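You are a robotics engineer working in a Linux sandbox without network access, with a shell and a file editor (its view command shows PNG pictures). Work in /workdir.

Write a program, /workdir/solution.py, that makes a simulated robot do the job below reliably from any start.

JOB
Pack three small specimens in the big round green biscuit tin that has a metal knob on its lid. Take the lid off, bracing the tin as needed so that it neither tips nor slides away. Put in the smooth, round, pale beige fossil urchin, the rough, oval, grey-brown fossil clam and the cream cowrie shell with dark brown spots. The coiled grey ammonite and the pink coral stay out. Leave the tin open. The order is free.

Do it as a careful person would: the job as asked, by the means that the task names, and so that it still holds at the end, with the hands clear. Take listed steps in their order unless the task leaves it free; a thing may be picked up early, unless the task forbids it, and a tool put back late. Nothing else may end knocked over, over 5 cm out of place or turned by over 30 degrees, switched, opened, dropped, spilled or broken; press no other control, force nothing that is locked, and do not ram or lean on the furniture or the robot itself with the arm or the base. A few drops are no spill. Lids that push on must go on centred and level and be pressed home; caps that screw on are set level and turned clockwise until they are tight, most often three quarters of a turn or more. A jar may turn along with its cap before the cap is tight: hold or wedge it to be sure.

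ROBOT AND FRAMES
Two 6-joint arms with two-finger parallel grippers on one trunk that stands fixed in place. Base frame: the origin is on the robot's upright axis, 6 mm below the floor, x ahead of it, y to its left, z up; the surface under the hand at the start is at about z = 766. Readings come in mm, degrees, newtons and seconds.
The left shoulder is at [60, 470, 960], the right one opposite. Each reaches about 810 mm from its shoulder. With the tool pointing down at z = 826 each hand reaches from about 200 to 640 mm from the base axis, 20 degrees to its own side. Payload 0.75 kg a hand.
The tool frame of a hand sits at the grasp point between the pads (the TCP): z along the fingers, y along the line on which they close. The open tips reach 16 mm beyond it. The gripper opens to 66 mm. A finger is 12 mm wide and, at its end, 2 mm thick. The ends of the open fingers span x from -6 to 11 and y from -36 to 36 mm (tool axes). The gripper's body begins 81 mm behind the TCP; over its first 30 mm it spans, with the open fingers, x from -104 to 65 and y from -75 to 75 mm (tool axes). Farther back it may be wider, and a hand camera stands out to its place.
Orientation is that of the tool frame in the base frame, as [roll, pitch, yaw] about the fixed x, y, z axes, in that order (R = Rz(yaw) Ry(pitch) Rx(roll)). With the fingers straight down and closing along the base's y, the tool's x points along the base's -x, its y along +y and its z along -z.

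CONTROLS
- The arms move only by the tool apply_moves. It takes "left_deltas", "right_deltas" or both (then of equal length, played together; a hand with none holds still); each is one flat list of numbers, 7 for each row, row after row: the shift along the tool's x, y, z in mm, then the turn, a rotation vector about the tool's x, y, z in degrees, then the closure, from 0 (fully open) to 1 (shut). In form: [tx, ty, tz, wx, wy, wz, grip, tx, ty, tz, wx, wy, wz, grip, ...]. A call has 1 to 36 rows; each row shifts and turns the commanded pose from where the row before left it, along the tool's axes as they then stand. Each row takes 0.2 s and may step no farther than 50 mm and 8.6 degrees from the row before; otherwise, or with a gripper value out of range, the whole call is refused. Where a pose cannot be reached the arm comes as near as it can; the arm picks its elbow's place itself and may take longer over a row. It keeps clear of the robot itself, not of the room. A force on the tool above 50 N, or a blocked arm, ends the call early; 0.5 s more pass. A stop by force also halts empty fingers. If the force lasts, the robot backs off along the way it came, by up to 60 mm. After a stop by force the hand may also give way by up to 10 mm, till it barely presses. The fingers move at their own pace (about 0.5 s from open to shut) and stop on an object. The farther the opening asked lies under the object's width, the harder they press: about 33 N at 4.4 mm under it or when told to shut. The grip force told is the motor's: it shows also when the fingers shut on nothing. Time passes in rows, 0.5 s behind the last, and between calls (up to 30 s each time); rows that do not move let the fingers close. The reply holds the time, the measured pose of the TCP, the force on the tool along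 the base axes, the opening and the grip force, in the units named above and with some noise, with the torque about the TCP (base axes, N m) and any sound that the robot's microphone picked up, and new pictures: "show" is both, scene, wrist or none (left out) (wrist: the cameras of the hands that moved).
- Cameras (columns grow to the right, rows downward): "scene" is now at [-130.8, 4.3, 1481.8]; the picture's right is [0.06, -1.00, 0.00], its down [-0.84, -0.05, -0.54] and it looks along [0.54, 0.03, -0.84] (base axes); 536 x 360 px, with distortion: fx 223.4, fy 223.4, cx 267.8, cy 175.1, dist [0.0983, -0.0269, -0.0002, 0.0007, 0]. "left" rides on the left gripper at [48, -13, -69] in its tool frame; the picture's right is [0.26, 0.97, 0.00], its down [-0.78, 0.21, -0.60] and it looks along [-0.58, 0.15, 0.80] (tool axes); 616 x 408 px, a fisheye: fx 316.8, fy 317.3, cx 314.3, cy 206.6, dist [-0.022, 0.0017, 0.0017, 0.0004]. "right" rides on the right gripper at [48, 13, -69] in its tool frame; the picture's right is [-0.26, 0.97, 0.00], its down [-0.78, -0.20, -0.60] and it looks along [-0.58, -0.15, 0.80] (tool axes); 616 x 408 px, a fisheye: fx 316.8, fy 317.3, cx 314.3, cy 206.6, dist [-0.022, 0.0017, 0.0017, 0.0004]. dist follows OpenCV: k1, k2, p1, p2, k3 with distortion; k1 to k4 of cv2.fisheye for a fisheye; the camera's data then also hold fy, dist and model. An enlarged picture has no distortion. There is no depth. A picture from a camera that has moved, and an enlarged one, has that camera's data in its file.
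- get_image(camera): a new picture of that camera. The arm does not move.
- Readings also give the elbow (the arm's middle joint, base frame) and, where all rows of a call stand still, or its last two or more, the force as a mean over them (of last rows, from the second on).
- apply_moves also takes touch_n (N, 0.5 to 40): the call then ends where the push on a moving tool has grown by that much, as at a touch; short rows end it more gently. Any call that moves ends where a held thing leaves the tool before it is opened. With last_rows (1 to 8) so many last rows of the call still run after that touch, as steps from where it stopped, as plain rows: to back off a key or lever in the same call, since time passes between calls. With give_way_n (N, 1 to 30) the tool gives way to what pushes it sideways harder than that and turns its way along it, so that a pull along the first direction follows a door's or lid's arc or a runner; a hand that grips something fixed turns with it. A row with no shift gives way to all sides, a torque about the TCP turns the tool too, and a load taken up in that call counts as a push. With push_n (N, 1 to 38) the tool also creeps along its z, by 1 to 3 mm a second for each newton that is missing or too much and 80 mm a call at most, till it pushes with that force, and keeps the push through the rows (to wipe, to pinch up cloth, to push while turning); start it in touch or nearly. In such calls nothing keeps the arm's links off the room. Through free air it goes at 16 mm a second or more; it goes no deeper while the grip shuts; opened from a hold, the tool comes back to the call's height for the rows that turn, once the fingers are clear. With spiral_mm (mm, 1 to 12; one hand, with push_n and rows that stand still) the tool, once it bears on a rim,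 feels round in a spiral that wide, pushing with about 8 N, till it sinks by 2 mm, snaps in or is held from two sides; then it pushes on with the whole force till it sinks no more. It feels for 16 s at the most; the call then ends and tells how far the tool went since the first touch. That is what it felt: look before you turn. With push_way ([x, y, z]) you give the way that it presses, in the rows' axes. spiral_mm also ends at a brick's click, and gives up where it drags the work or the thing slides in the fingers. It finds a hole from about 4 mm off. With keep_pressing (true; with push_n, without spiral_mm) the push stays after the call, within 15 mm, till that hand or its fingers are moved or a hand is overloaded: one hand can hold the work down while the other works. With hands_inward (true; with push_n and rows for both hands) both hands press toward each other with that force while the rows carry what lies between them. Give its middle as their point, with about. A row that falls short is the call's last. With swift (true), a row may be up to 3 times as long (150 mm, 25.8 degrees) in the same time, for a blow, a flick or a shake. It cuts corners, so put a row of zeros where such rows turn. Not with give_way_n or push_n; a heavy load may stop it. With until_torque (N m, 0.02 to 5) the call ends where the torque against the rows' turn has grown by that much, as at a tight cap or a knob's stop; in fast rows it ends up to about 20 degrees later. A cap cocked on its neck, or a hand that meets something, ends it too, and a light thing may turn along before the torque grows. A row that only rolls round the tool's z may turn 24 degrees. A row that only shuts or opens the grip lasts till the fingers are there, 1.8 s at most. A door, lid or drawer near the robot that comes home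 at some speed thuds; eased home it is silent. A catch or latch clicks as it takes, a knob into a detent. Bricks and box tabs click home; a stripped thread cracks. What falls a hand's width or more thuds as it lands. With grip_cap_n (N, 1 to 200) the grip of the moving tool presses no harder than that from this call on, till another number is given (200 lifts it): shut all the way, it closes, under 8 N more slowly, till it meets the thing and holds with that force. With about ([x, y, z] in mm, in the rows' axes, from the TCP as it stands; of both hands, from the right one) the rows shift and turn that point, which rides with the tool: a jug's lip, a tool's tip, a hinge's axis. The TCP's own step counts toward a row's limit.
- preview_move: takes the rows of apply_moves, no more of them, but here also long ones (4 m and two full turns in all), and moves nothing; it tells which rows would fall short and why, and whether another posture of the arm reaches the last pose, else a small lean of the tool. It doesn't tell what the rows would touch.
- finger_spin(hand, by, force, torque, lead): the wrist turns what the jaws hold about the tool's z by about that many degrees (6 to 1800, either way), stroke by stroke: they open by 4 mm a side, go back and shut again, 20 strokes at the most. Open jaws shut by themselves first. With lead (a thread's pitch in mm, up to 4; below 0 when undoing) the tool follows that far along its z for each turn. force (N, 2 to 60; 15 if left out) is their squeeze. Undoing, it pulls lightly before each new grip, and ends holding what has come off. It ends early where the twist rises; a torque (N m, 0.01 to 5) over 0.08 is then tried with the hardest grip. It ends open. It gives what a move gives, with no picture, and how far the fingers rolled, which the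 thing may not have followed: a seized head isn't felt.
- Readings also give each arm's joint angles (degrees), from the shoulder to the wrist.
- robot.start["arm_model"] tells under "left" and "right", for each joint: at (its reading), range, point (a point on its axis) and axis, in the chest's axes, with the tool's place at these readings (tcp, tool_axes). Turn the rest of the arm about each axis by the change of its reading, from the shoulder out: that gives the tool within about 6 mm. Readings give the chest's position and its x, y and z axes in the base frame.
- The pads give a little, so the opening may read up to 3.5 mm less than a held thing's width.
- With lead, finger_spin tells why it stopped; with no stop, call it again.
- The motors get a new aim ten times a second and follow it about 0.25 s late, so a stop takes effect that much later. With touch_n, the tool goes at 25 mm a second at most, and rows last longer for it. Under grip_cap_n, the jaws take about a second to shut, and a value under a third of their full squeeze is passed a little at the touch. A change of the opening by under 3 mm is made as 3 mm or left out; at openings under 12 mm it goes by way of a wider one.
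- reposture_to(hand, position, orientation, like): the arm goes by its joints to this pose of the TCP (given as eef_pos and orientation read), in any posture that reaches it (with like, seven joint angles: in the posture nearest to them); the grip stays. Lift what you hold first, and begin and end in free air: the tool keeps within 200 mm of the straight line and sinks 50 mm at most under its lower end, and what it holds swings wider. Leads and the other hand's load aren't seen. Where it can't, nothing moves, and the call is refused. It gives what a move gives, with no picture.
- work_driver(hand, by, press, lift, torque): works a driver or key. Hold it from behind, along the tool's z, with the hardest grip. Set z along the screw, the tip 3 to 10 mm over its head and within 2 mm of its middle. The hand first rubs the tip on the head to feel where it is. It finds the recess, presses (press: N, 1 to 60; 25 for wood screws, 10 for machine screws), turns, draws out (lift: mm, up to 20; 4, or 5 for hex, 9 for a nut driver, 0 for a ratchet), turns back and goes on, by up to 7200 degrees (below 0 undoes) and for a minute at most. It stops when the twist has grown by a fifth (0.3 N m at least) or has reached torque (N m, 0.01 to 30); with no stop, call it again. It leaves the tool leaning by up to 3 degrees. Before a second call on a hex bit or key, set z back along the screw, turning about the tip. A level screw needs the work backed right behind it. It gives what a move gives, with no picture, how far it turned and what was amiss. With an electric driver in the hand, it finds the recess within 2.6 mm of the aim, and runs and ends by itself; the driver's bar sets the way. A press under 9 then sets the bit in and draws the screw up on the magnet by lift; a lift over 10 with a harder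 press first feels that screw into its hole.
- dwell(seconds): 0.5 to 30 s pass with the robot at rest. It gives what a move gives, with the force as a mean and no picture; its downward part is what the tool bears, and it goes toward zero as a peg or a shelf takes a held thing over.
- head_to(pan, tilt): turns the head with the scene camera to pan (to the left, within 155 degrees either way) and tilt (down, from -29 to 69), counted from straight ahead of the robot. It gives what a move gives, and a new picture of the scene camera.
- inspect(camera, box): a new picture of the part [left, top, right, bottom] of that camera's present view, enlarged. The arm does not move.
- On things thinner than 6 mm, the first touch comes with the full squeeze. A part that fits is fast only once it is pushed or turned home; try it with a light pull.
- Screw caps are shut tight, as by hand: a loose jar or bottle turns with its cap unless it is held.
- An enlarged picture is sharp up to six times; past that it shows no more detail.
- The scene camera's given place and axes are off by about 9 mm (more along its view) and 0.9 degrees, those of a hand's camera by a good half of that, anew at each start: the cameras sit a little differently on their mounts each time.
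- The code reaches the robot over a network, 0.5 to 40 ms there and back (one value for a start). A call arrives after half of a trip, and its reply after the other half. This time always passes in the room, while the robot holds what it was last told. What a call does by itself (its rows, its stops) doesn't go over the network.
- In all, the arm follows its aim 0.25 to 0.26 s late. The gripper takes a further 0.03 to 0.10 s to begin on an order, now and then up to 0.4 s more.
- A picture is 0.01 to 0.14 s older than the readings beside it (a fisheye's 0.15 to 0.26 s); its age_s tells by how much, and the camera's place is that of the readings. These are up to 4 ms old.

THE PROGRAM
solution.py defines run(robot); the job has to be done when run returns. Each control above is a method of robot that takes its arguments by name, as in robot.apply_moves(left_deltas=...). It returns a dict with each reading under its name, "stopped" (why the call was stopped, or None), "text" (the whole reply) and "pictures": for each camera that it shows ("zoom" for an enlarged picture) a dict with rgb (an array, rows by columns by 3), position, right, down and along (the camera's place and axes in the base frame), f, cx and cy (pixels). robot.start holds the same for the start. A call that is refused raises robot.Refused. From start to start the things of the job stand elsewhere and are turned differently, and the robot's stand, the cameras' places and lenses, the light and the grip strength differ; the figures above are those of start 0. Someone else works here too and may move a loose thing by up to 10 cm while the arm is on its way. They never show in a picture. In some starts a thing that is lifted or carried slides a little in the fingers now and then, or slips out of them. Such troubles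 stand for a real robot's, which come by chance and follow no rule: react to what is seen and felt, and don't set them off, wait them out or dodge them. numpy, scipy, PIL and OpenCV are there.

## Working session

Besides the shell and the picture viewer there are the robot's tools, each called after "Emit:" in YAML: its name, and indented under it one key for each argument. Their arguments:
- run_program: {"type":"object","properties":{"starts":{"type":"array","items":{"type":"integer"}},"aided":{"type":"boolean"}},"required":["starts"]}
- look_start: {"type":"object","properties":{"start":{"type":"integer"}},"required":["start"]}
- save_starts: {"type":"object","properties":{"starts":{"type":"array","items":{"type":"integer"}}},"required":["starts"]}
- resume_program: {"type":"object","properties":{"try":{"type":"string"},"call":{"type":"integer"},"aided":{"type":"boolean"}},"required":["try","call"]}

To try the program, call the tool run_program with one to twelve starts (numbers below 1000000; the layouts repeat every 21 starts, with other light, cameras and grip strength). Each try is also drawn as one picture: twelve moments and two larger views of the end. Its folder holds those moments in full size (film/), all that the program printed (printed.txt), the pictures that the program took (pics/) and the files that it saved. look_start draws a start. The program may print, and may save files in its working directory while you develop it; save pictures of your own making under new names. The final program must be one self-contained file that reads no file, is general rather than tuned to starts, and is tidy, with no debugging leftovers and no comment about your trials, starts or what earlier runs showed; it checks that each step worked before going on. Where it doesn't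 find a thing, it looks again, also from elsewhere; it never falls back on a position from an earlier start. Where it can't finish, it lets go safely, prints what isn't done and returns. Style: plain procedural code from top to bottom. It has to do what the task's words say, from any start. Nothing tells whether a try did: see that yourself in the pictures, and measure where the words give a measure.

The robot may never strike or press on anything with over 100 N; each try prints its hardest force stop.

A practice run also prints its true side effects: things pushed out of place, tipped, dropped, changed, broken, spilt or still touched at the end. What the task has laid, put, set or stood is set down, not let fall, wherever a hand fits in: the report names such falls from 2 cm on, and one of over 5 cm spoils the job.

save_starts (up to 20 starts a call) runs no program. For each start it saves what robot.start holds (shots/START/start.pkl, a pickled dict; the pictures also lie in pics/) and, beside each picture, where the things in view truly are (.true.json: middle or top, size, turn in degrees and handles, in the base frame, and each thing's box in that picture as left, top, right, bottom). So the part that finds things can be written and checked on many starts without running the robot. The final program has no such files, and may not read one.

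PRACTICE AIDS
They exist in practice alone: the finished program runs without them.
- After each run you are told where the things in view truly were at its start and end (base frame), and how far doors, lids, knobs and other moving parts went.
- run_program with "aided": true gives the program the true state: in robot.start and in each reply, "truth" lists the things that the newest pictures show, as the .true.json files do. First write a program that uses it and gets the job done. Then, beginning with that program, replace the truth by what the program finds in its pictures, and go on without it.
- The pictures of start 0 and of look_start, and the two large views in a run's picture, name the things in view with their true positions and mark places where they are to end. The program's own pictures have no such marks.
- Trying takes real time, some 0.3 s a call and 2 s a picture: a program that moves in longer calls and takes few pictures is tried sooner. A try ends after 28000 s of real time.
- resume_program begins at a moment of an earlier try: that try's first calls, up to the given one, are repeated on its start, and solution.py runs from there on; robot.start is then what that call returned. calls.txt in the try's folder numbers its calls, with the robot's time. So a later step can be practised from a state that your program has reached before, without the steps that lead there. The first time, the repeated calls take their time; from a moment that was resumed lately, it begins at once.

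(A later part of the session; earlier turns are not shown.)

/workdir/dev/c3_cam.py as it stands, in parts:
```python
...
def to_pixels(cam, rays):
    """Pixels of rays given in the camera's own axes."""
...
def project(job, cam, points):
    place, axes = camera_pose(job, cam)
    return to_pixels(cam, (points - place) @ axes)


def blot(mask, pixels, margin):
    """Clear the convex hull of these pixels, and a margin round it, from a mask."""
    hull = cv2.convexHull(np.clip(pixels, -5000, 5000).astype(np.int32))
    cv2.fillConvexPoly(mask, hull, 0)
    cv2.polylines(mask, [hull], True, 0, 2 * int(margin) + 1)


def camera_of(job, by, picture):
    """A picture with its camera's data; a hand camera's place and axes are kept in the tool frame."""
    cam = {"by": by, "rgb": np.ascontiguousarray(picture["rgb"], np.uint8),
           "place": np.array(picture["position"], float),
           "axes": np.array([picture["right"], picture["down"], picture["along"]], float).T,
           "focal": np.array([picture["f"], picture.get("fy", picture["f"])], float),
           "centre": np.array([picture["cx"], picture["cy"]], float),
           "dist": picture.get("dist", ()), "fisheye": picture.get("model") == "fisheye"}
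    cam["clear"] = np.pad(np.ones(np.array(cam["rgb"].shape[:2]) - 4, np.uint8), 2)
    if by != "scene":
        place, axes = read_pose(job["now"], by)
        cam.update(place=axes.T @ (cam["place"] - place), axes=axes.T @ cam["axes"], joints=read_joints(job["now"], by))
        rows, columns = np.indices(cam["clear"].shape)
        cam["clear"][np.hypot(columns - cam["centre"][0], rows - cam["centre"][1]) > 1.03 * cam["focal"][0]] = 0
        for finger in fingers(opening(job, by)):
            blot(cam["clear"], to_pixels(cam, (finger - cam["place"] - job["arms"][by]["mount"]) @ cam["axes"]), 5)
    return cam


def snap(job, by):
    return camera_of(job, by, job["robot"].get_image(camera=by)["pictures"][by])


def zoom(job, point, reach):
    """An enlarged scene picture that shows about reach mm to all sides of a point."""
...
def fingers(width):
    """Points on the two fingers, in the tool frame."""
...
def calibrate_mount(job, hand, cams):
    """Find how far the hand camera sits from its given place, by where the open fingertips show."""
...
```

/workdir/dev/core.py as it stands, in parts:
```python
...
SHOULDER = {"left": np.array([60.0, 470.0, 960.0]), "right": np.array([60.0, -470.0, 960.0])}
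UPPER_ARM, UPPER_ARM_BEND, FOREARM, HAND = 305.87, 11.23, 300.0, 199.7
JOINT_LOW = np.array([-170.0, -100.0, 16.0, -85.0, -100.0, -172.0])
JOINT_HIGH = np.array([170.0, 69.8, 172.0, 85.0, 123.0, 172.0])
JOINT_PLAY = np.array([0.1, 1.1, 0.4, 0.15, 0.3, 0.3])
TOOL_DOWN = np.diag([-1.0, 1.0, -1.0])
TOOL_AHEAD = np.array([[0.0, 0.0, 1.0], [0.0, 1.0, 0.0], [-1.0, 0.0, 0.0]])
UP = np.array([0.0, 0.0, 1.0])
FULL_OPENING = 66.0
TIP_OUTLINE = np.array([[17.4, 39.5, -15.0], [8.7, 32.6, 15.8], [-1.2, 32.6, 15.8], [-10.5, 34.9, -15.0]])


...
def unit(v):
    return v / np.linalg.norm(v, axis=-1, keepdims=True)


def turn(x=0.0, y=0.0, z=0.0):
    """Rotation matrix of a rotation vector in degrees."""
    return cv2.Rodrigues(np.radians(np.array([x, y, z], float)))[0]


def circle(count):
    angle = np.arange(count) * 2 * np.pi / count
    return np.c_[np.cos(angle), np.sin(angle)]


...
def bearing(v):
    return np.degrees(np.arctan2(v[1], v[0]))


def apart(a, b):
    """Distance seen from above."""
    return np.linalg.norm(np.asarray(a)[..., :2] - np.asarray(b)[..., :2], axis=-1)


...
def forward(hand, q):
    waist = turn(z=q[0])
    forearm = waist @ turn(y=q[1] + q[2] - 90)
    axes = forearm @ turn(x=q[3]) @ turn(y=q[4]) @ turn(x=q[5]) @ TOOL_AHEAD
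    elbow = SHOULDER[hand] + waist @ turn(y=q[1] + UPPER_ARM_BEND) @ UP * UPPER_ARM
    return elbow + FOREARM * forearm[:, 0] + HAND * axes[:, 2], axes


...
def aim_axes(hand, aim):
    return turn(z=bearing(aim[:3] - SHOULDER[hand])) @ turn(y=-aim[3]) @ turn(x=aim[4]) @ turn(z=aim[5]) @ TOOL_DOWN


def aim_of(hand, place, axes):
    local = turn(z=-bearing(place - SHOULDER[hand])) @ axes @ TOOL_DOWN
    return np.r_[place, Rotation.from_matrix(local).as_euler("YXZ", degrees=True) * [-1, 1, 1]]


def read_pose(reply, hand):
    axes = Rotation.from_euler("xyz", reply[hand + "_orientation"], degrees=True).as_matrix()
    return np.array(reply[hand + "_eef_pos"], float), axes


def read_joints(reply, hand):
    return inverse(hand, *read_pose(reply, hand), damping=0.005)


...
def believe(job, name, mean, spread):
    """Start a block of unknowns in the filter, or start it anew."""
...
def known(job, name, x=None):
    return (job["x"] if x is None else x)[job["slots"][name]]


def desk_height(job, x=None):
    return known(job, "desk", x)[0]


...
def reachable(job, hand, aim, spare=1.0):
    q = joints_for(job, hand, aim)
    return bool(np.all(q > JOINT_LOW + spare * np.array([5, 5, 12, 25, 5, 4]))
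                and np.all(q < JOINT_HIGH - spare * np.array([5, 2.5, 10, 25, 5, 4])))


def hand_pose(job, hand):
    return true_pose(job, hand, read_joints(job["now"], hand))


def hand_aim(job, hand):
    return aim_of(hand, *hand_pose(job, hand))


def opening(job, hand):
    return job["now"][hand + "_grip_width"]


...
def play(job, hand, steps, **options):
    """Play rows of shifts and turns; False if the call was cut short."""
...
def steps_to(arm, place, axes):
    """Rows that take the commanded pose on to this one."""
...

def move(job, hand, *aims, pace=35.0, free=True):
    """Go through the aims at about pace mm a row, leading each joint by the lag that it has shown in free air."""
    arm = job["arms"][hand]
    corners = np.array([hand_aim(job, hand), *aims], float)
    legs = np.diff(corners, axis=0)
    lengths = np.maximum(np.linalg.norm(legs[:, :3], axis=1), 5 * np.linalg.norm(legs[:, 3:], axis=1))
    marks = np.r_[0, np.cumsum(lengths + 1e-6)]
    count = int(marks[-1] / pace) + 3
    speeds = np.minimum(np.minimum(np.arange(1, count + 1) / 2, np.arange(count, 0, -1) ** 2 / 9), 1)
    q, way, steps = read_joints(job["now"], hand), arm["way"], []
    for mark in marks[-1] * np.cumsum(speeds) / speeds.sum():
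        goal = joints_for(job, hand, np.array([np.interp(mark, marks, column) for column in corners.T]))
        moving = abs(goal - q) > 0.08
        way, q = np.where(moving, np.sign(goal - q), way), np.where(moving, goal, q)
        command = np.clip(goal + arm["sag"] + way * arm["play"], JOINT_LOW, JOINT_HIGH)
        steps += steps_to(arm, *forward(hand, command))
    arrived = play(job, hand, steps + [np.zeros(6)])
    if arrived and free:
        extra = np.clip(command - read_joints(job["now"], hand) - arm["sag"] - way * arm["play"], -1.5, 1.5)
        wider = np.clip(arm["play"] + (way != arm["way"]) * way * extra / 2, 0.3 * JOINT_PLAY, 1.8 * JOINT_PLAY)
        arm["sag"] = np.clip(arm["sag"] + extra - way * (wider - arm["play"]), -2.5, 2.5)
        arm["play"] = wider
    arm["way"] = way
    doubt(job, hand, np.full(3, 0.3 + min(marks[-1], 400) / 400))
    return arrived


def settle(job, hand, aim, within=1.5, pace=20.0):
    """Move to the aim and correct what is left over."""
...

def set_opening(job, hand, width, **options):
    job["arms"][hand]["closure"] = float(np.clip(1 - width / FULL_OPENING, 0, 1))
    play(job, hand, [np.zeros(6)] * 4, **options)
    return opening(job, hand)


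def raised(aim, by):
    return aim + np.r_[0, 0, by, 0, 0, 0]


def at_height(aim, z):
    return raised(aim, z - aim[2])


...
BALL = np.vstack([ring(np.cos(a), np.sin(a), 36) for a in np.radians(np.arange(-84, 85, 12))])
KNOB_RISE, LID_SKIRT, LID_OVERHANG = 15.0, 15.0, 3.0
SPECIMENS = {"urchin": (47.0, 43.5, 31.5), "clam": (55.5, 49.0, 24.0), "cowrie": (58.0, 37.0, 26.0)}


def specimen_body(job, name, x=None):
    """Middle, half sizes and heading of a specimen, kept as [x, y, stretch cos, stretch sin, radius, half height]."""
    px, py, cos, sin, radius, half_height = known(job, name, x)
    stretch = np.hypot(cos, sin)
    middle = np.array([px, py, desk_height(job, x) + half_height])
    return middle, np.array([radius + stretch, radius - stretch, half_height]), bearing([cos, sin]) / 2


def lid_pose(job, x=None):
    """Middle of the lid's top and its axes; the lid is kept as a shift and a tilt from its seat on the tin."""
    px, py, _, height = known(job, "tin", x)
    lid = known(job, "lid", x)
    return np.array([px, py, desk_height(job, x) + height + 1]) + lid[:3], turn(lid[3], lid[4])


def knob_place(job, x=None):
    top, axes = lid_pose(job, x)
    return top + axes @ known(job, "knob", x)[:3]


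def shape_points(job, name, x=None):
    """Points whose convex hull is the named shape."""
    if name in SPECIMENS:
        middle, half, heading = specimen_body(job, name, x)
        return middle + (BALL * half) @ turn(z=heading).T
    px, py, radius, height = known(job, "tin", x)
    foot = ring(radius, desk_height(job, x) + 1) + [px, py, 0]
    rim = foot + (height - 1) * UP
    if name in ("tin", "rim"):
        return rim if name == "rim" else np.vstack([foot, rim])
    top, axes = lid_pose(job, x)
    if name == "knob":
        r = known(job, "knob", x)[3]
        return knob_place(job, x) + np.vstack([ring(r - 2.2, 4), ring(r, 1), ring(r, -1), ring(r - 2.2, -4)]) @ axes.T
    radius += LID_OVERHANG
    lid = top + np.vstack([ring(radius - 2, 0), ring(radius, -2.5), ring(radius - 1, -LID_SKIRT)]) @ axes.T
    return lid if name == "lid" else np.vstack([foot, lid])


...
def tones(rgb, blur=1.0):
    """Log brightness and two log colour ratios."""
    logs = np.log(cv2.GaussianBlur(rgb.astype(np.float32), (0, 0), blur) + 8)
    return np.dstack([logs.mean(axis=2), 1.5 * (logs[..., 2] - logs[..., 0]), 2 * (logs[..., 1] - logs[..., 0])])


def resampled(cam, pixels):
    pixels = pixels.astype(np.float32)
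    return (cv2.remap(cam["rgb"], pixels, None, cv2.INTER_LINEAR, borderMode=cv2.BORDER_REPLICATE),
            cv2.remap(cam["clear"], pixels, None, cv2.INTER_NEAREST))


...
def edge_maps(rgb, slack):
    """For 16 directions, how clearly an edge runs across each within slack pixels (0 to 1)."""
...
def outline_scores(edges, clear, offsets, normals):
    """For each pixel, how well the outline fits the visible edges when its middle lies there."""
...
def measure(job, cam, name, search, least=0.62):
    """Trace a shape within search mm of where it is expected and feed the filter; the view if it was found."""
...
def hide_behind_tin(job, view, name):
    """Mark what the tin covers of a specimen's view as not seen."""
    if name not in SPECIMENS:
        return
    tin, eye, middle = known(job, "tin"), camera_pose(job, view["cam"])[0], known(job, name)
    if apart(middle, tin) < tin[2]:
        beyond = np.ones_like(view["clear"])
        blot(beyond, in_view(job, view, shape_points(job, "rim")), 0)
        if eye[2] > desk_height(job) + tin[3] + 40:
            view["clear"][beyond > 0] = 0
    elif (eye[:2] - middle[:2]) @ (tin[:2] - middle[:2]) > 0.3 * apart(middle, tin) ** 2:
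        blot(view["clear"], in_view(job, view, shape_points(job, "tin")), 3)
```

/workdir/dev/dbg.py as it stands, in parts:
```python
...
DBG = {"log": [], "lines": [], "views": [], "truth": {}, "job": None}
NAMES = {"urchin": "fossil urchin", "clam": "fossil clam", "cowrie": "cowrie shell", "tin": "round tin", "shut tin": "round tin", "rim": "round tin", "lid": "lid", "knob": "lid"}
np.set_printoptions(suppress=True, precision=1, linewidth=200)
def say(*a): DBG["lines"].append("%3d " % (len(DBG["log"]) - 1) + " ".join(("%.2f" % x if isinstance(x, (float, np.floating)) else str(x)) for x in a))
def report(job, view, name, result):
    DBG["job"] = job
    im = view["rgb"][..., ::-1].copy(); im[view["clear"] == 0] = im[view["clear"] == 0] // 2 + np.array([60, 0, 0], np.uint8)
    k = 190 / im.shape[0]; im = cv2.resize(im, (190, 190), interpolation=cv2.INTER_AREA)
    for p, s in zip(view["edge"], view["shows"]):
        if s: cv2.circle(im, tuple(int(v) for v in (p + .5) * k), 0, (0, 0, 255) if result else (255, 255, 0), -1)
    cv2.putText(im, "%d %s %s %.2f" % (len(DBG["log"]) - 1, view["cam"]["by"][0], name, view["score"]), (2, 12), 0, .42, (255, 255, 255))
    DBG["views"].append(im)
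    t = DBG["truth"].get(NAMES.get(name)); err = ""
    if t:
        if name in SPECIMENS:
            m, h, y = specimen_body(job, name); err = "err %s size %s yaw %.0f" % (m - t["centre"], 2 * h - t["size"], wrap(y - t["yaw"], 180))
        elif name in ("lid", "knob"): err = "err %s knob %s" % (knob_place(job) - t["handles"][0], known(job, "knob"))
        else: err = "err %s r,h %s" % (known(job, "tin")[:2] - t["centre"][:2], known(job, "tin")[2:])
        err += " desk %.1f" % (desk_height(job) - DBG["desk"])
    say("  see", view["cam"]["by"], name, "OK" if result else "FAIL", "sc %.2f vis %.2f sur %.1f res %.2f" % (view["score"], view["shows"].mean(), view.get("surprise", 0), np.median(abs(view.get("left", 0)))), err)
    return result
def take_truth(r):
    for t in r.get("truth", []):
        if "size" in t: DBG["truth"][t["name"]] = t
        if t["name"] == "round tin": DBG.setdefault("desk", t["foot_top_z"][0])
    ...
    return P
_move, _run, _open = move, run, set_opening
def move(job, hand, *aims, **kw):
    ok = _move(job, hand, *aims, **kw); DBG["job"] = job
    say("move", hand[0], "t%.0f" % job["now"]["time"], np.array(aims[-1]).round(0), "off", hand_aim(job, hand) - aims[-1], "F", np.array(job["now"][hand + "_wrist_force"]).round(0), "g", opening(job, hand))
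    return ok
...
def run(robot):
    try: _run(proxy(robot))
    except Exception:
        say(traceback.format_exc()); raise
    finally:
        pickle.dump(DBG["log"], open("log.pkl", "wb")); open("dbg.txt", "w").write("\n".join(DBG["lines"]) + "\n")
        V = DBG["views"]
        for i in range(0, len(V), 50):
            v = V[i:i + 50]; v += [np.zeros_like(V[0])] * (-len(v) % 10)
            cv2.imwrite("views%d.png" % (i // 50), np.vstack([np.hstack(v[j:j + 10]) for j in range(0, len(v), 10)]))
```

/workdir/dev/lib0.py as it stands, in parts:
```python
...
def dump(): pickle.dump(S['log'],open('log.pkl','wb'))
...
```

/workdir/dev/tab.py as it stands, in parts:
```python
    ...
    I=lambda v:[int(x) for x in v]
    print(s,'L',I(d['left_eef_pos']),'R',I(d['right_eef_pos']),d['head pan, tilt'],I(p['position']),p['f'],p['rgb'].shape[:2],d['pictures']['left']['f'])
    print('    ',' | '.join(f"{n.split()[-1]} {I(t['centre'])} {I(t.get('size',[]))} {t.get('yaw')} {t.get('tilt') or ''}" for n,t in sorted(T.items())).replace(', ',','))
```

```bash
cd /workdir/dev; python3 - <<'E'
import re
s=open('c2_move.py').read()
a=s.index("    if arrived and free:");b=s.index('    arm["way"] = way')
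s=s[:a]+'''    arm["lag cov"][:, 0, 0] += (0.1 * JOINT_PLAY * (1 + min(marks[-1], 300) / 100)) ** 2
    if arrived and free:
        learn_lag(arm, way, command - read_joints(job["now"], hand), way * (read_joints(job["now"], hand) - turned))
'''+s[b:]
s=s.replace('''    q, way, steps = read_joints(job["now"], hand), arm["way"], []
''','''    q = turned = read_joints(job["now"], hand)
    way, steps = arm["way"], []
''').replace('''        way, q = np.where(moving''','''        turned = np.where(moving & (np.sign(goal - q) != way), q, turned)
        way, q = np.where(moving''').replace('goal + arm["sag"] + way * arm["play"]','goal + arm["lag"][:, 0] + way * arm["lag"][:, 1]').replace("abs(goal - q) > 0.08","abs(goal - q) > JOINT_NOISE")
s=s.replace('''def move(job''','''def learn_lag(arm, way, lag, travel):
    """Update each joint's sag and friction from the lag that it was left with after moving this way."""
    for joint, cov in enumerate(arm["lag cov"]):
        row = np.array([1.0, way[joint]])
        extra = lag[joint] - row @ arm["lag"][joint]
        if travel[joint] > JOINT_NOISE[joint] or extra * way[joint] > 0:
            gain = cov @ row / (row @ cov @ row + JOINT_NOISE[joint] ** 2)
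            arm["lag"][joint] += gain * np.clip(extra, -2, 2)
            cov -= np.outer(gain, row @ cov)
    arm["lag"] = np.c_[np.clip(arm["lag"][:, 0], -2.5, 2.5), np.clip(arm["lag"][:, 1], 0, 2 * JOINT_PLAY)]


def move(job''').replace('''def set_opening''','''def relax(job, hand):
    """Take the push off a hand by commanding it to where it is."""
    arm = job["arms"][hand]
    command = np.clip(read_joints(job["now"], hand) + arm["lag"][:, 0], JOINT_LOW, JOINT_HIGH)
    arm["way"] = np.zeros(6)
    play(job, hand, steps_to(arm, *forward(hand, command)))


def set_opening''')
s+='''def backed(hand, aim, by):
    """The aim drawn back along the tool's own axis."""
    axes = aim_axes(hand, aim)
    return aim_of(hand, aim[:3] - by * axes[:, 2], axes)


def aim_with(hand, axes, point, offset):
    """The aim that brings a point of the tool frame, the offset, to a point in the room."""
    return aim_of(hand, point - axes @ offset, axes)


def within_reach(job, hand, aim):
    """The aim, tilted outward by as much more as the arm needs to get there."""
    options = [aim + np.r_[0, 0, 0, more, 0, 0] for more in range(0, 50, 2)]
    return next((option for option in options if reachable(job, hand, option, 0.6)), aim)


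def travel(job, hand, aim, pace=35.0):
    """Go to an aim by way of a height that clears the tin and all else on the desk."""
    here = hand_aim(job, hand)
    safe = desk_height(job) + TRAVEL_HEIGHT
    over = [within_reach(job, hand, at_height(end, safe)) for end in (here, aim) if end[2] < safe - 3]
    return move(job, hand, *over, aim, pace=pace)


def park(job, hand):
    """Draw the hand up and back toward its shoulder, out of the scene camera's sight of the work."""
    place = SHOULDER[hand] + turn(z=job["arms"][hand]["rest bearing"]) @ [300, 0, 190]
    if np.linalg.norm(hand_pose(job, hand)[0] - place) > 40:
        travel(job, hand, np.r_[place, 0, 0, 0])


'''
open('c2_move.py','w').write(s)
s=open('c1_geom.py').read()
s=s.replace("JOINT_PLAY = np.array([0.1, 1.1, 0.4, 0.15, 0.3, 0.3])\n","JOINT_PLAY = np.array([0.15, 1.3, 0.45, 0.15, 0.3, 0.3])\nJOINT_NOISE = np.array([0.08, 0.1, 0.2, 0.2, 0.2, 0.2])\n").replace("FULL_OPENING = 66.0\n","FULL_OPENING = 66.0\nTRAVEL_HEIGHT = 140.0\n")
open('c1_geom.py','w').write(s)
s=open('c4_outline.py').read()
s=s.replace('''"cowrie": (58.0, 37.0, 26.0)}
''','''"cowrie": (58.0, 37.0, 26.0)}
PEBBLES = (*SPECIMENS, "stranger")
''').replace("name in SPECIMENS","name in PEBBLES").replace("name not in SPECIMENS","name not in PEBBLES")
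open('c4_outline.py','w').write(s)
s=open('c3_cam.py').read()
s=s.replace('''        for finger in fingers(opening(job, by)):
            blot(cam["clear"], to_pixels(cam, (finger -''','''        for part in (*fingers(opening(job, by)), *job["arms"][by]["load"]):
            blot(cam["clear"], to_pixels(cam, (part -''')
open('c3_cam.py','w').write(s)
E
cat > c5_find.py <<'E'
# ---------------------------------------------------------------- finding things

def top_view(job, cam, middle, height, reach, grain):
    """A picture as seen from straight above, on a level this high over the desk: grid, colours, what shows."""
    half = int(reach / grain)
    grid = middle[:2] + np.mgrid[-half:half + 1, -half:half + 1][::-1].transpose(1, 2, 0) * grain
    points = np.dstack([grid, np.full(grid.shape[:2], desk_height(job) + height)])
    return (grid, *resampled(cam, project(job, cam, points)))


def peaks(scores, least, spacing, count):
    """Rows and columns of the highest scores that lie some way apart."""
    scores, found = scores.astype(np.float32), []
    while len(found) < count and scores.max() > least:
        found.append(np.unravel_index(scores.argmax(), scores.shape))
        cv2.circle(scores, (int(found[-1][1]), int(found[-1][0])), int(spacing), 0, -1)
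    return found


def turn_head(job, pan, tilt):
    job["now"] = job["robot"].head_to(pan=float(pan), tilt=float(tilt))
    job["scene"] = camera_of(job, "scene", job["now"]["pictures"]["scene"])


def spot_tin(job):
    """Try the green patches in the scene picture for one that has the outline of the shut tin."""
    grid, rgb, clear = top_view(job, job["scene"], np.array([300.0, 0.0]), 45, 1300, 8)
    red, green, blue = np.moveaxis(rgb + 8.0, 2, 0)
    greenness = np.clip(np.log(green / np.maximum(red, blue)), 0, 0.4) * clear
    near = np.minimum(*(apart(grid, shoulder) for shoulder in SHOULDER.values())) < 820
    for cell in peaks(cv2.blur(greenness, (23, 23)) * near, 0.03, 15, 4):
        before = job["x"].copy(), job["cov"].copy()
        believe(job, "tin", [*grid[cell], 98, 85], [60, 60, 3, 3])
        if measure(job, zoom(job, np.r_[grid[cell], desk_height(job) + 45], 240), "shut tin", 100, least=0.68):
            return True
        job["x"], job["cov"] = before
    return False


def find_tin(job):
    """Find the shut tin, turning the head if need be, and leave the head facing it."""
    for pan in (job["now"]["head pan, tilt"][0], 0, 50, -50):
        turn_head(job, pan, 48)
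        if spot_tin(job):
            tin = np.r_[known(job, "tin")[:2], desk_height(job) + 45]
            turn_head(job, bearing(tin - job["scene"]["place"]) + 5, 50)
            if measure(job, zoom(job, tin, 140), "shut tin", 30):
                return True
    return False


def pebble_guesses(job, cam):
    """Places round the tin, and in it, where a picture shows an oval outline of about a specimen's size."""
    grain, tin = 1.8, known(job, "tin")
    grid, rgb, clear = top_view(job, cam, tin, 14, 480, grain)
    edges, ways = edge_maps(rgb, 1), circle(32)
    ovals = [(r, r, 0) for r in (22, 25, 28)] + [(a, b, h) for a, b in ((30, 20), (29, 24)) for h in range(0, 180, 20)]
    scores = []
    for a, b, heading in ovals:
        axes = turn(z=heading)[:2, :2]
        scores.append(outline_scores(edges, clear, ways * [a, b] @ axes.T / grain, ways * [b, a] @ axes.T))
    guesses = []
    for cell in peaks(np.max(scores, axis=0) * (apart(grid, tin) < 450), 0.5, 30 / grain, 16):
        a, b, heading = ovals[np.argmax([score[cell] for score in scores])]
        guess = np.r_[grid[cell], (a - b) / 2 * turn(z=2 * heading)[:2, 0], (a + b) / 2 - 1, 14]
        red, green, blue = np.median(rgb[apart(grid, guess) < 14], axis=0) + 8
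        if red > 0.93 * green and red > 0.9 * blue and red > 45:
            guesses.append(guess)
    return guesses


def looks_of(view):
    """Share of dark spots, roughness, and the tones against the surroundings, of what a traced outline holds."""
    inside = np.zeros_like(view["clear"])
    cv2.fillPoly(inside, [np.round(view["edge"]).astype(np.int32)], 1)
    depth = view["grain"] * (cv2.distanceTransform(inside, cv2.DIST_L2, 3) - cv2.distanceTransform(1 - inside, cv2.DIST_L2, 3))
    core, round_it = (depth > 4) & (view["clear"] > 0), (depth < -4) & (depth > -14) & (view["clear"] > 0)
    picture = tones(view["rgb"], max(0.7 / view["grain"], 0.5))
    shading = (cv2.GaussianBlur(picture[..., 0] * core, (0, 0), 3 / view["grain"])
               / (cv2.GaussianBlur(core.astype(np.float32), (0, 0), 3 / view["grain"]) + 1e-6))
    detail = (picture[..., 0] - shading)[core]
    return np.mean(detail < -0.15), detail.std(), np.median(picture[core], axis=0), np.median(picture[round_it], axis=0)


def unlikeness(job, view):
    """For each specimen, how little the stranger traced in this view resembles it."""
    size = 2 * specimen_body(job, "stranger")[1][:2]
    spots, roughness, tone, ground = looks_of(view)
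    costs = {}
    for name, typical in (("urchin", 0.025), ("clam", 0.045), ("cowrie", 0.2)):
        ratio = np.log(size / SPECIMENS[name][:2])
        costs[name] = ((ratio.mean() / 0.06) ** 2 + (np.ptp(ratio) / 0.06) ** 2 + (np.log(roughness / typical) / 0.4) ** 2
                       + (max(0.85 - view["score"], 0) / 0.06) ** 2)
    note_looks(job, view, size, spots, roughness, tone, ground, costs)
    return costs


def identify(job, cam, names):
    """Look through a picture for the named specimens, and note those that are found."""
    matches = []
    for guess in pebble_guesses(job, cam):
        close = zoom(job, np.r_[guess[:2], desk_height(job) + 14], 90) if cam["by"] == "scene" else cam
        before = job["x"].copy(), job["cov"].copy()
        for search in (10, 3):
            believe(job, "stranger", guess, [30, 30, 5, 5, 5, 1.5])
            view = measure(job, close, "stranger", search)
            guess = known(job, "stranger")
        if view and view["shows"].mean() > 0.7:
            matches += [(cost, name, guess, close) for name, cost in unlikeness(job, view).items() if cost < 16]
        job["x"], job["cov"] = before
    taken = {}
    for _, name, guess, close in sorted(matches, key=lambda match: match[0]):
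        if name not in taken and all(apart(guess, other) > 25 for other in taken.values()):
            taken[name] = guess
            if name in names:
                length, width, height = SPECIMENS[name]
                believe(job, name, np.r_[guess[:5], guess[4] * 2 * height / (length + width)], [30, 30, 4, 4, 3, 0.8])
                if measure(job, close, name, 6):
                    job["found"].add(name)


def survey(job, reach):
    """A scene picture of the desk round the tin, with both hands out of the way."""
    for hand in SHOULDER:
        park(job, hand)
    return zoom(job, np.r_[known(job, "tin")[:2], desk_height(job)], reach)


def lookouts(job, swings):
    """Pictures from high over the desk, by the hand nearest to the tin, swung this far aside and drawn this far back."""
    hand, tin = job["packer"], known(job, "tin")
    for swing, back in swings:
        out = np.clip(apart(tin, SHOULDER[hand]) - back, 230, 560)
        place = SHOULDER[hand] + turn(z=bearing(tin[:2] - SHOULDER[hand][:2]) + swing) @ [out, 0, 0]
        travel(job, hand, within_reach(job, hand, at_height(np.r_[place, -8, 0, 0], desk_height(job) + 250)))
        cam = snap(job, hand)
        measure_tin(job, cam)
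        yield cam


def find_specimens(job, names):
    """Search for these specimens, first with the scene camera, then with a hand's camera from several places."""
    job["found"] -= set(names)
    identify(job, survey(job, 340), names)
    cams = lookouts(job, [(0, 110), (25, 280), (0, 300), (-22, 220), (22, 80), (-18, 60), (50, 180), (0, 0)])
    while set(names) - job["found"] and (cam := next(cams, None)):
        identify(job, cam, set(names) - job["found"])


def measure_tin(job, cam):
    return measure(job, cam, "tin" if job["open"] else "shut tin", 40)


def is_packed(job, name):
    return name in job["found"] and apart(known(job, name), known(job, "tin")) < known(job, "tin")[2]


def bare_desk(job, cams):
    """A grid round the tin and, for each cell, how far it is to the nearest thing or edge of the desk."""
    grain, margin, tin = 3.0, 18.0, known(job, "tin")
    plain = False
    for cam in cams:
        grid, rgb, clear = top_view(job, cam, tin, 0, 780, grain)
        picture = tones(rgb, 1.5)
        slope = np.sqrt(np.sum(cv2.Sobel(picture, -1, 1, 0) ** 2 + cv2.Sobel(picture, -1, 0, 1) ** 2, axis=2)) / 8
        wood = (clear > 0) & (slope < 0.05) & (picture[..., 1] < -0.1) & (picture[..., 2] < -0.05)
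        plain = plain | (cv2.distanceTransform(wood.astype(np.uint8), cv2.DIST_L2, 5) * grain > margin)
    _, labels = cv2.connectedComponents(plain.astype(np.uint8))
    desk = np.isin(labels, labels[plain & (apart(grid, tin) < 220)])
    room = desk * (cv2.distanceTransform(np.pad(desk, 1).astype(np.uint8), cv2.DIST_L2, 5)[1:-1, 1:-1] * grain + margin)
    room = np.minimum(room, apart(grid, tin) - tin[2])
    for name in job["found"]:
        room = np.minimum(room, apart(grid, known(job, name)) - 50)
    note_room(job, cams, grid, plain, room)
    return grid, np.minimum(room, platform_clearance(np.dstack([grid, np.zeros(room.shape)])))


E
cat > c6_plan.py <<'E'
# ---------------------------------------------------------------- planning

PLATFORM_CORNER = np.array([190.0, 630.0, 835.0])
PAD_MIDDLE = 3.0


def hand_points(hand, width):
    """Points on the fingers, the rail, the camera under it and the bracket over it, in the tool frame."""
    rail = [(side * (31 - abs(y) / 7.5), y, z) for y in range(-75, 76, 15) for side in (-1, 0, 1) for z in (-81, -105)]
    camera = 12 * BALL[::13] + [54, -14 * np.sign(SHOULDER[hand][1]), -77]
    bracket = [(x, y, z) for x, z in ((-45, -115), (-72, -110), (-104, -93), (-125, -115)) for y in (-25, 0, 25)]
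    return np.vstack([*fingers(width), rail, camera, bracket])


def beyond(*gaps):
    """Signed distance to a body that ends where each of these gaps is zero."""
    return np.linalg.norm(np.maximum(gaps, 0), axis=0) + np.minimum(np.max(gaps, axis=0), 0)


def platform_clearance(points):
    return beyond(*np.moveaxis(np.where([False, True, False], abs(points), points) - PLATFORM_CORNER, -1, 0))


def tin_clearance(job, points, inside):
    """Distance to the tin's wall, for a hand that works inside or outside; grazing the rim from above is harmless."""
    tin = known(job, "tin")
    sideways, above = apart(points, tin) - tin[2], points[..., 2] - desk_height(job) - tin[3]
    return beyond(-sideways - 2, above + 6) if inside else beyond(sideways, above)


def specimen_clearance(job, points, but):
    """Distance to the nearest specimen but one."""
    gaps = [np.full(points.shape[:-1], 99.0)]
    for name in job["found"] - {but}:
        middle, half, heading = specimen_body(job, name)
        local = (points - middle) @ turn(z=heading)
        gaps.append(np.linalg.norm(local, axis=-1) * (1 - 1 / np.linalg.norm(local / half, axis=-1)))
    return np.min(gaps, axis=0)


def grasp_aim(job, hand, name, axes):
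    """The aim that has a specimen's widest part between the pads, with the fingertips just over the desk."""
    middle, half, _ = specimen_body(job, name)
    aim = aim_with(hand, axes, middle, [PAD_MIDDLE, 0, 16 - min(half[2] - 4, 10)])
    lowest = aim[2] + np.min(np.vstack(fingers(FULL_OPENING)) @ axes[2])
    return raised(aim, max(desk_height(job) + 3 - lowest, 0))


def width_across(job, name, axes):
    """A specimen's width between the pads, and how far off their middle it would touch them."""
    _, half, heading = specimen_body(job, name)
    across, along = (half * (turn(z=-heading) @ axes[:, i]) for i in (1, 0))
    return 2 * np.linalg.norm(across), abs(along @ unit(across))


def plan_grasp(job, hand, name, like=None):
    """The cheapest way for a hand to take a specimen: cost, tool axes and opening; None if there is none."""
    middle, _, heading = specimen_body(job, name)
    lid = lid_pose(job)[0]
    options = []
    for yaw in heading + np.arange(0, 360, 10):
        width = min(width_across(job, name, turn(z=yaw) @ TOOL_DOWN)[0] + 22, FULL_OPENING)
        body = hand_points(hand, width)
        for pitch in (0, 7, -7, 14, -14, 21, -21, 28, -28, 35, -35, 42, -42):
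            for roll in (0, 5, -5, 10, -10, 16, -16):
                axes = turn(z=yaw) @ turn(y=pitch) @ turn(x=roll) @ TOOL_DOWN
                aim = grasp_aim(job, hand, name, axes)
                if abs(aim[5]) > 150 or apart(aim[:3] - HAND * axes[:, 2], SHOULDER[hand]) > 620:
                    continue
                points = aim[:3] + (body - np.array([0, 40, 80])[:, None, None] * UP) @ axes.T
                gap = min(tin_clearance(job, points, is_packed(job, name)).min(), platform_clearance(points).min() - 3,
                          specimen_clearance(job, points, name).min() + 4,
                          beyond(apart(points, lid) - 101, points[..., 2] - lid[2]).min() + 4)
                across, askew = width_across(job, name, axes)
                cost = ((pitch / 20) ** 2 + (roll / 6) ** 2 + (aim[5] / 120) ** 2 + (askew / 2) ** 2
                        + (max(across - 46, 0) / 5) ** 2 + (max(14 - gap, 0) / 3) ** 2)
                if like is not None:
                    cost += min(10 * np.linalg.norm(axes - like), 4)
                if gap > 0 and across < FULL_OPENING - 4:
                    options.append((cost, axes, width, aim))
    for cost, axes, width, aim in sorted(options, key=lambda option: option[0]):
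        if reachable(job, hand, aim) and reachable(job, hand, backed(hand, aim, 130)):
            return cost, axes, width
    return None


def plan_packing(job, hand, name, avoid):
    """The aim that stands the held specimen on the tin's floor, clear of the wall and leaving room for the rest."""
    tin, (load,) = known(job, "tin"), job["arms"][hand]["load"]
    outward = turn(z=bearing(tin[:2] - SHOULDER[hand][:2]))
    cells = np.mgrid[-54:55:9, -54:55:9, 0:1].reshape(3, -1).T
    spots = cells[np.linalg.norm(cells, axis=1) < 60] @ outward.T + [*tin[:2], desk_height(job) + 1]
    body = np.vstack([hand_points(hand, min(opening(job, hand) + 10, FULL_OPENING)), load[::5]])
    options = []
    for tilt in range(-4, 50, 3):
        for lean in (0, 8, -8, 16, -16):
            for spin in (0, 30, -30, 60, -60, 90, -90, 150, -150):
                axes = outward @ turn(y=-tilt) @ turn(x=lean) @ turn(z=spin) @ TOOL_DOWN
                turned = body @ axes.T
                places = spots - np.r_[(axes @ load.mean(axis=0))[:2], turned[:, 2].min()]
                near = np.flatnonzero(apart(places - HAND * axes[:, 2], SHOULDER[hand]) < 620)
                points = places[near, None] + turned
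                gaps = np.minimum(tin_clearance(job, points, True), specimen_clearance(job, points, name) + 8).min(axis=1)
                hang = np.min(load @ axes[2]) - turned[:, 2].min()
                merits = np.minimum(gaps, 16) - 0.5 * hang - abs(tilt) / 20 - abs(lean) / 10 - abs(spin) / 90
                options += [(merit, i, places[i], axes) for merit, i in zip(merits, near) if merit > -12]
    quality, aims = np.full(len(spots), -99.0), {}
    for merit, i, place, axes in sorted(options, key=lambda option: -option[0]):
        if i not in aims and reachable(job, hand, aim := aim_of(hand, place, axes), 0.7):
            if reachable(job, hand, raised(aim, 100), 0.3):
                quality[i], aims[i] = merit - 8 * sum(apart(place, other) < 15 for other in avoid), aim
    spacing = apart(spots[:, None], spots) - 50
    pairs = np.minimum(spacing, np.minimum.outer(quality, quality))
    to_come = sum(not is_packed(job, other) for other in SPECIMENS if other != name)
    worth = [quality, pairs.max(axis=1), np.minimum(np.minimum(pairs[:, None], pairs[..., None]), pairs).max(axis=(1, 2))]
    farther = (spots - spots.mean(axis=0)) @ outward[:, 0]
    best = int(np.argmax(worth[to_come] + 0.15 * quality + 0.01 * to_come * farther))
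    say("packing", name, "q", quality[best], "worth", worth[to_come][best], (spots[best] - spots.mean(0)) @ outward)
    return aims.get(best)


def knob_aim(job, hand, tilt):
    knob = knob_place(job)
    return aim_with(hand, lid_pose(job)[1] @ aim_axes(hand, np.r_[knob, tilt, 0, 0]), knob, [PAD_MIDDLE, 0, 8])


def tilt_for(distance):
    """About how far the tool has to tilt outward to work this far from its shoulder."""
    return np.degrees(np.arcsin(np.clip((distance - 572) / (HAND + 8), 0, 1)))


def plan_lid(job, cams):
    """The hand, its tilt and the bare place on the desk for the lid; None if these pictures show no such place."""
    grid, room = bare_desk(job, cams)
    radius, plans = known(job, "tin")[2] + LID_OVERHANG, []
    for hand, shoulder in SHOULDER.items():
        distance = apart(grid, shoulder)
        tilt = np.maximum(tilt_for(distance + 10), tilt_for(apart(knob_place(job), shoulder)))
        wrist_bend = 90 - tilt - np.degrees(np.arccos(np.clip((distance - HAND * np.sin(np.radians(tilt))) / 606, 0, 1)))
        cost = (np.maximum(radius + 45 - room, 0) + 0.4 * tilt + 0.03 * apart(grid, knob_place(job))
                + 0.5 * np.maximum(15 - abs(wrist_bend), 0))
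        cost[(room < radius + 8) | (tilt > 48) | (distance < 330)] = np.inf
        cell = np.unravel_index(cost.argmin(), cost.shape)
        if np.isfinite(cost[cell]):
            plans.append((cost[cell], hand, tilt[cell], grid[cell]))
            say("lid plan", plans[-1], room[cell], wrist_bend[cell])
    return min(plans, key=lambda plan: plan[0])[1:] if plans else None


def plan_handover(job):
    """A bare place on the desk that both hands reach well; None if there is none."""
    grid, room = bare_desk(job, [survey(job, 480)])
    distance = np.maximum(*(apart(grid, shoulder) for shoulder in SHOULDER.values()))
    cost = (np.maximum(85 - room, 0) + 0.3 * np.maximum(distance - 560, 0)
            + 0.5 * np.maximum(190 - apart(grid, known(job, "tin")), 0))
    cost[(room < 45) | (distance > 670)] = np.inf
    cell = np.unravel_index(cost.argmin(), cost.shape)
    return grid[cell] if np.isfinite(cost[cell]) else None


E
cat > c7_job.py <<'E'
# ---------------------------------------------------------------- handling

def holds(job, hand):
    return job["arms"][hand]["closure"] == 1 and opening(job, hand) > 7


def approach(job, hand, name, aim_now, distances):
    """Close in on a thing along the tool's axis, correcting the aim by a picture at each of these distances."""
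    if not travel(job, hand, backed(hand, aim_now(), distances[0])):
        return False
    level = 0
    for _ in range(len(distances) + 5):
        cam = snap(job, hand)
        if name == "knob":
            measure(job, cam, "lid" if job["open"] else "shut tin", 40)
        else:
            measure_tin(job, cam)
        seen = measure(job, cam, name, 8 if name == "knob" else 15 + distances[level] / 5)
        if not seen and (name != "knob" or distances[level] < 60) and distances[level] > 0:
            return False
        place, axes = hand_pose(job, hand)
        miss = (backed(hand, aim_now(), distances[level])[:3] - place) @ axes
        say("miss", level, miss)
        if distances[level] == 0 and np.all(abs(miss) < [2.5, 3, 3]):
            return True
        if np.linalg.norm(miss[:2]) < 3 + distances[level] / 8:
            level = min(level + 1, len(distances) - 1)
        elif distances[level] == 0 and np.linalg.norm(miss[:2]) > 7:
            level -= 1
            move(job, hand, backed(hand, hand_aim(job, hand), distances[level]))
        if not settle(job, hand, backed(hand, aim_now(), distances[level]), 2 + distances[level] / 10):
            return False
    return False


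def lower_until_it_stands(job, hand, aim):
    """Lower the load by small steps until the hand stays behind; how far over the aim that is, None if it never does."""
    if not move(job, hand, raised(aim, 30), pace=15, free=False):
        return None
    for height in (14, 8, 3, -2, -6, -10, -14, -18):
        lag = hand_pose(job, hand)[0][2] - aim[2]
        if not move(job, hand, raised(aim, height), pace=8, free=False):
            return None
        over = hand_pose(job, hand)[0][2] - aim[2]
        if over - height > 3.5 and lag - over < 1.5:
            return over
    return None


def let_go(job, hand):
    """Open the fingers a little, with no push left on what they held, and rise clear of it."""
    relax(job, hand)
    set_opening(job, hand, opening(job, hand) + 12)
    job["arms"][hand]["load"] = []
    here = hand_aim(job, hand)
    move(job, hand, raised(here, 75), within_reach(job, hand, at_height(here, desk_height(job) + TRAVEL_HEIGHT)), pace=15)
    set_opening(job, hand, FULL_OPENING)


def back_off(job, hand):
    """Draw an empty hand back the way it came."""
    job["arms"][hand]["load"] = []
    if job["arms"][hand]["closure"] == 1:
        set_opening(job, hand, opening(job, hand) + 12)
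    here = hand_aim(job, hand)
    move(job, hand, within_reach(job, hand, at_height(here, max(here[2], desk_height(job) + TRAVEL_HEIGHT))), pace=20)
    set_opening(job, hand, FULL_OPENING)


def take_lid_off(job):
    """Lift the lid by its knob and lay it on a bare part of the desk."""
    cams = [survey(job, 480)]
    more = lookouts(job, [(25, 250), (50, 200), (70, 200), (40, 100), (-20, 250)])
    while not (plan := plan_lid(job, cams)):
        cams.append(next(more, None))
        if cams[-1] is None:
            return False
    hand, tilt, spot = plan
    first = backed(hand, knob_aim(job, hand, tilt), 150)
    first[:2] -= 170 * unit(first[:2] - SHOULDER[hand][:2])
    travel(job, hand, within_reach(job, hand, np.r_[first[:3], 0, 0, 0]))
    cam = snap(job, hand)
    measure_tin(job, cam)
    for name in job["found"]:
        measure(job, cam, name, 30)
    if not approach(job, hand, "knob", lambda: knob_aim(job, hand, tilt), (130, 65, 25, 0)):
        back_off(job, hand)
        return False
    set_opening(job, hand, 0)
    grip, seat = hand_aim(job, hand), known(job, "tin")
    hang = grip[2] - lid_pose(job)[0][2] + LID_SKIRT
    if not (holds(job, hand) and move(job, hand, raised(grip, 45), pace=6, free=False) and holds(job, hand)):
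        back_off(job, hand)
        return False
    job["open"] = True
    down = np.r_[spot, desk_height(job) + hang, grip[3:]]
    carried = settle(job, hand, raised(grip, 50), 8) and move(job, hand, at_height(down, grip[2] + 50), raised(down, 60), pace=22)
    if not carried or lower_until_it_stands(job, hand, down) is None:
        back_off(job, hand)
        return False
    believe(job, "lid", [*(spot - seat[:2]), LID_SKIRT - 1 - seat[3], 0, 0], [10, 10, 1, 0.3, 0.3])
    let_go(job, hand)
    park(job, hand)
    measure(job, zoom(job, np.r_[seat[:2], desk_height(job) + 45], 140), "tin", 40)
    return bool(measure(job, zoom(job, lid_pose(job)[0], 140), "lid", 40)) or True


def pick_up(job, hand, name, plan):
    """Grasp a specimen and lift it to the travelling height."""
    _, axes, width = plan
    travel(job, hand, backed(hand, grasp_aim(job, hand, name, axes), 130))
    cam = snap(job, hand)
    measure_tin(job, cam)
    if not measure(job, cam, name, 45) or not (plan := plan_grasp(job, hand, name, axes)):
        return False
    _, axes, width = plan
    say("grasp plan", plan[0], width)
    set_opening(job, hand, width)
    if not approach(job, hand, name, lambda: grasp_aim(job, hand, name, axes), (130, 75, 35, 0)):
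        return False
    held = set_opening(job, hand, 0)
    say("expected", width_across(job, name, axes))
    if abs(held - width_across(job, name, axes)[0]) > 9:
        return False
    place, axes = hand_pose(job, hand)
    load = (shape_points(job, name) - place) @ axes
    job["arms"][hand]["load"] = [load - [0, load[:, 1].mean(), 0]]
    job["found"].discard(name)
    here = hand_aim(job, hand)
    top = at_height(backed(hand, here, 70), desk_height(job) + TRAVEL_HEIGHT)
    return move(job, hand, backed(hand, here, 70), within_reach(job, hand, top), pace=15) and holds(job, hand)


def set_down(job, hand, name, aim):
    """Lower the held specimen on to the aim, let go once it stands, and see where it lies; False if it didn't stand."""
    settle(job, hand, within_reach(job, hand, raised(aim, 95)), 3)
    over = lower_until_it_stands(job, hand, aim)
    say("over", over)
    if over is None or over > 13 or not holds(job, hand):
        return False
    place, axes = hand_pose(job, hand)
    load = place + job["arms"][hand]["load"][0] @ axes.T
    spread = np.cov(load[:, :2].T)
    old = known(job, name)
    stretch = np.hypot(*old[2:4]) * unit(np.array([spread[0, 0] - spread[1, 1], 2 * spread[0, 1]]))
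    believe(job, name, np.r_[load[:, :2].mean(axis=0), stretch, old[4:]], [8, 8, 1.5, 1.5, 0.5, 0.5])
    let_go(job, hand)
    middle = specimen_body(job, name)[0]
    for spin in (0, 60):
        look = np.r_[middle, max(tilt_for(apart(middle, SHOULDER[hand])) - 12, 0), 0, spin]
        travel(job, hand, within_reach(job, hand, backed(hand, look, 135)))
        cam = snap(job, hand)
        measure(job, cam, "rim", 20)
        if measure(job, cam, name, 25):
            job["found"].add(name)
            break
    return True


def put_in_tin(job, hand, name):
    """Carry the held specimen over the tin and stand it on the tin's floor, trying elsewhere if it meets something."""
    tried = []
    while len(tried) < 3 and holds(job, hand):
        tin = known(job, "tin")
        look = np.r_[tin[:2] - 110 * unit(tin[:2] - SHOULDER[hand][:2]), desk_height(job) + TRAVEL_HEIGHT + 10, 0, 0, 0]
        if not travel(job, hand, within_reach(job, hand, look), pace=25):
            return False
        measure(job, snap(job, hand), "rim", 40)
        aim = plan_packing(job, hand, name, tried)
        if aim is None:
            return False
        if not travel(job, hand, within_reach(job, hand, at_height(aim, desk_height(job) + TRAVEL_HEIGHT)), pace=25):
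            return False
        tin = known(job, "tin")
        measure(job, snap(job, hand), "rim", 20)
        aim[:2] += known(job, "tin")[:2] - tin[:2]
        if set_down(job, hand, name, aim):
            return True
        tried.append(aim)
    return False


def put_on_desk(job, hand, name, spot):
    (load,) = job["arms"][hand]["load"]
    axes = aim_axes(hand, np.r_[spot, 0, tilt_for(apart(spot, SHOULDER[hand])), 0, 0])
    aim = at_height(aim_with(hand, axes, np.r_[spot, 0], load.mean(axis=0)), desk_height(job) - np.min(load @ axes[2]))
    over = within_reach(job, hand, at_height(aim, desk_height(job) + TRAVEL_HEIGHT))
    return travel(job, hand, over, pace=25) and set_down(job, hand, name, aim)


def pack_next(job, names):
    """Pack the easiest of these specimens; one that only the other hand can take is first brought nearer."""
    packer = job["packer"]
    choices = []
    for name in names:
        for hand in SHOULDER:
            if apart(known(job, name), SHOULDER[hand]) < 760 and (plan := plan_grasp(job, hand, name)):
                direct = hand == packer or apart(known(job, "tin"), SHOULDER[hand]) < 650
                choices.append((plan[0] + 8 * (not direct) + 3 * job["tries"][name], name, hand, plan, direct))
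    if not choices:
        return False
    say("choices", [(round(c[0], 1), c[1], c[2]) for c in choices])
    _, name, hand, plan, direct = min(choices, key=lambda choice: choice[0])
    job["tries"][name] += 1
    origin = known(job, name)[:2]
    spot = None if direct else plan_handover(job)
    park(job, "left" if hand == "right" else "right")
    if pick_up(job, hand, name, plan):
        if put_in_tin(job, hand, name) if spot is None else put_on_desk(job, hand, name, spot):
            return True
        if holds(job, hand) and put_on_desk(job, hand, name, origin):
            return True
    job["found"].discard(name)
    back_off(job, hand)
    return True


# ---------------------------------------------------------------- the job

def new_job(robot):
    job = {"robot": robot, "now": robot.start, "x": np.zeros(0), "cov": np.zeros((0, 0)), "slots": {}, "arms": {},
           "found": set(), "open": False, "tries": dict.fromkeys(SPECIMENS, 0)}
    believe(job, "desk", [763.0], [8.0])
    believe(job, "scene", np.zeros(6), [6, 6, 9, 0.7, 0.7, 0.7])
    believe(job, "tin", np.zeros(4), [])
    believe(job, "lid", np.zeros(5), [0.5, 0.5, 0.5, 0.1, 0.1])
    believe(job, "knob", [0, 0, KNOB_RISE, 10], [0.7, 0.7, 1.5, 0.7])
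    for name in PEBBLES:
        believe(job, name, np.zeros(6), [])
    for hand, shoulder in SHOULDER.items():
        believe(job, hand, np.zeros(18), [4] * 3 + [1] * 3 + [0.7, 1.2, 1.2, 2, 2, 2] + [7] * 3 + [1] * 3)
        place, axes = read_pose(robot.start, hand)
        job["arms"][hand] = {"command": (place, axes), "closure": 0.0, "mount": np.zeros(3), "load": [],
                             "rest bearing": bearing(place - shoulder), "way": np.zeros(6),
                             "lag": np.c_[np.zeros(6), JOINT_PLAY],
                             "lag cov": np.array([np.diag([0.3 + 0.5 * play, 0.2 * play]) ** 2 for play in JOINT_PLAY])}
    return job


def do_job(job):
    """Work through the job; what is left undone."""
    for hand in SHOULDER:
        cams = [snap(job, hand)]
        park(job, hand)
        say("mount", calibrate_mount(job, hand, cams + [snap(job, hand)]), job["arms"][hand]["mount"])
    if not find_tin(job):
        return ["the tin was not found, so nothing is packed"]
    job["packer"] = min(SHOULDER, key=lambda hand: apart(known(job, "tin"), SHOULDER[hand]))
    find_specimens(job, SPECIMENS)
    if not take_lid_off(job):
        return ["the lid is not laid aside, so nothing is packed"]
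    for _ in range(12):
        left = [name for name in SPECIMENS if not is_packed(job, name) and job["tries"][name] < 6]
        if lost := set(left) - job["found"]:
            find_specimens(job, lost)
        if not pack_next(job, [name for name in left if name in job["found"] and not is_packed(job, name)]):
            break
    return [f"the {name} is not in the tin" for name in SPECIMENS if not is_packed(job, name)]


def run(robot):
    job = new_job(robot)
    undone = do_job(job)
    for hand in SHOULDER:
        park(job, hand)
    print("Not done: " + "; ".join(undone) + "." if undone else "Done.")
E
python3 - <<'E'
s=open('dbg.py').read()
s=s.replace("def take_truth",'''def note_looks(job, view, size, spots, roughness, tone, ground, costs):
    say("  looks", known(job, "stranger")[:2], size, "spots %.2f rough %.3f" % (spots, roughness), np.round(tone, 2).tolist(), {k: round(float(v), 1) for k, v in costs.items()})
    DBG.setdefault("looks", []).append(dict({k: v for k, v in view.items() if k != "cam"}, by=view["cam"]["by"], state=known(job, "stranger"), call=len(DBG["log"]) - 1, tin=known(job, "tin")))
def note_room(job, cams, grid, plain, room):
    im = top_view(job, cams[-1], known(job, "tin"), 0, 780, 3.0)[1][..., ::-1].copy()
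    for m, c in ((plain, (255, 255, 0)), (room > 45, (0, 255, 255)), (room > 109, (0, 0, 255))):
        cv2.drawContours(im, cv2.findContours(m.astype(np.uint8), 1, 1)[0], -1, c)
    DBG["rooms"] = DBG.get("rooms", 0) + 1; cv2.imwrite("room%d.png" % DBG["rooms"], im.transpose(1, 0, 2)[::-1, ::-1])
def take_truth''').replace('''        V = DBG["views"]''','''        pickle.dump(DBG.get("looks", []), open("looks.pkl", "wb"))
        V = DBG["views"]''').replace('''    DBG["job"] = job
    im =''','''    DBG["job"] = job
    if name == "stranger" or (not result and view["shows"].mean() < .2 and "tin" in name): return result
    im =''').replace('''"g", opening(job, hand))''','''"g", opening(job, hand), held_truth(job, hand))''').replace("_move, _run",'''def held_truth(job, hand):
    p, R = hand_pose(job, hand)
    for t in job["now"].get("truth", []):
        if t["name"] in NAMES.values() and t["name"] != "round tin":
            c = t.get("handles", [t["centre"]])[0]
            if np.linalg.norm(c - p) < 40: return "| %s %s foot %.0f tilt %s" % (t["name"][-6:], ((c - p) @ R).round(0), t["foot_top_z"][0] - DBG["desk"], t["tilt"])
    return ""
_move, _run''',1)
open('dbg.py','w').write(s)
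E
cat > mk.sh <<'E'
cd /workdir/dev; cat c1_geom.py c2_move.py c3_cam.py c4_outline.py c5_find.py c6_plan.py c7_job.py > core.py; cat core.py dbg.py > ../solution.py; python3 -c "import ast;ast.parse(open('/workdir/solution.py').read())"
E
cat > show.sh <<'E'
# usage: show.sh start [regex] [from] [to]
d=$(ls -d /workdir/runs/*_start$1 | tail -1); echo $d
sed -e 's/  */ /g' -e 's/\[ /[/g' -e 's/\. / /g' -e 's/\.\]/]/g' -e 's/np.float64//g' $d/dbg.txt | awk -v a=${3:-0} -v b=${4:-99999} '$1+0>=a && $1+0<=b' | grep -E "${2:-.}" | cut -c1-190
E
bash mk.sh
```

```text
(no output)
```

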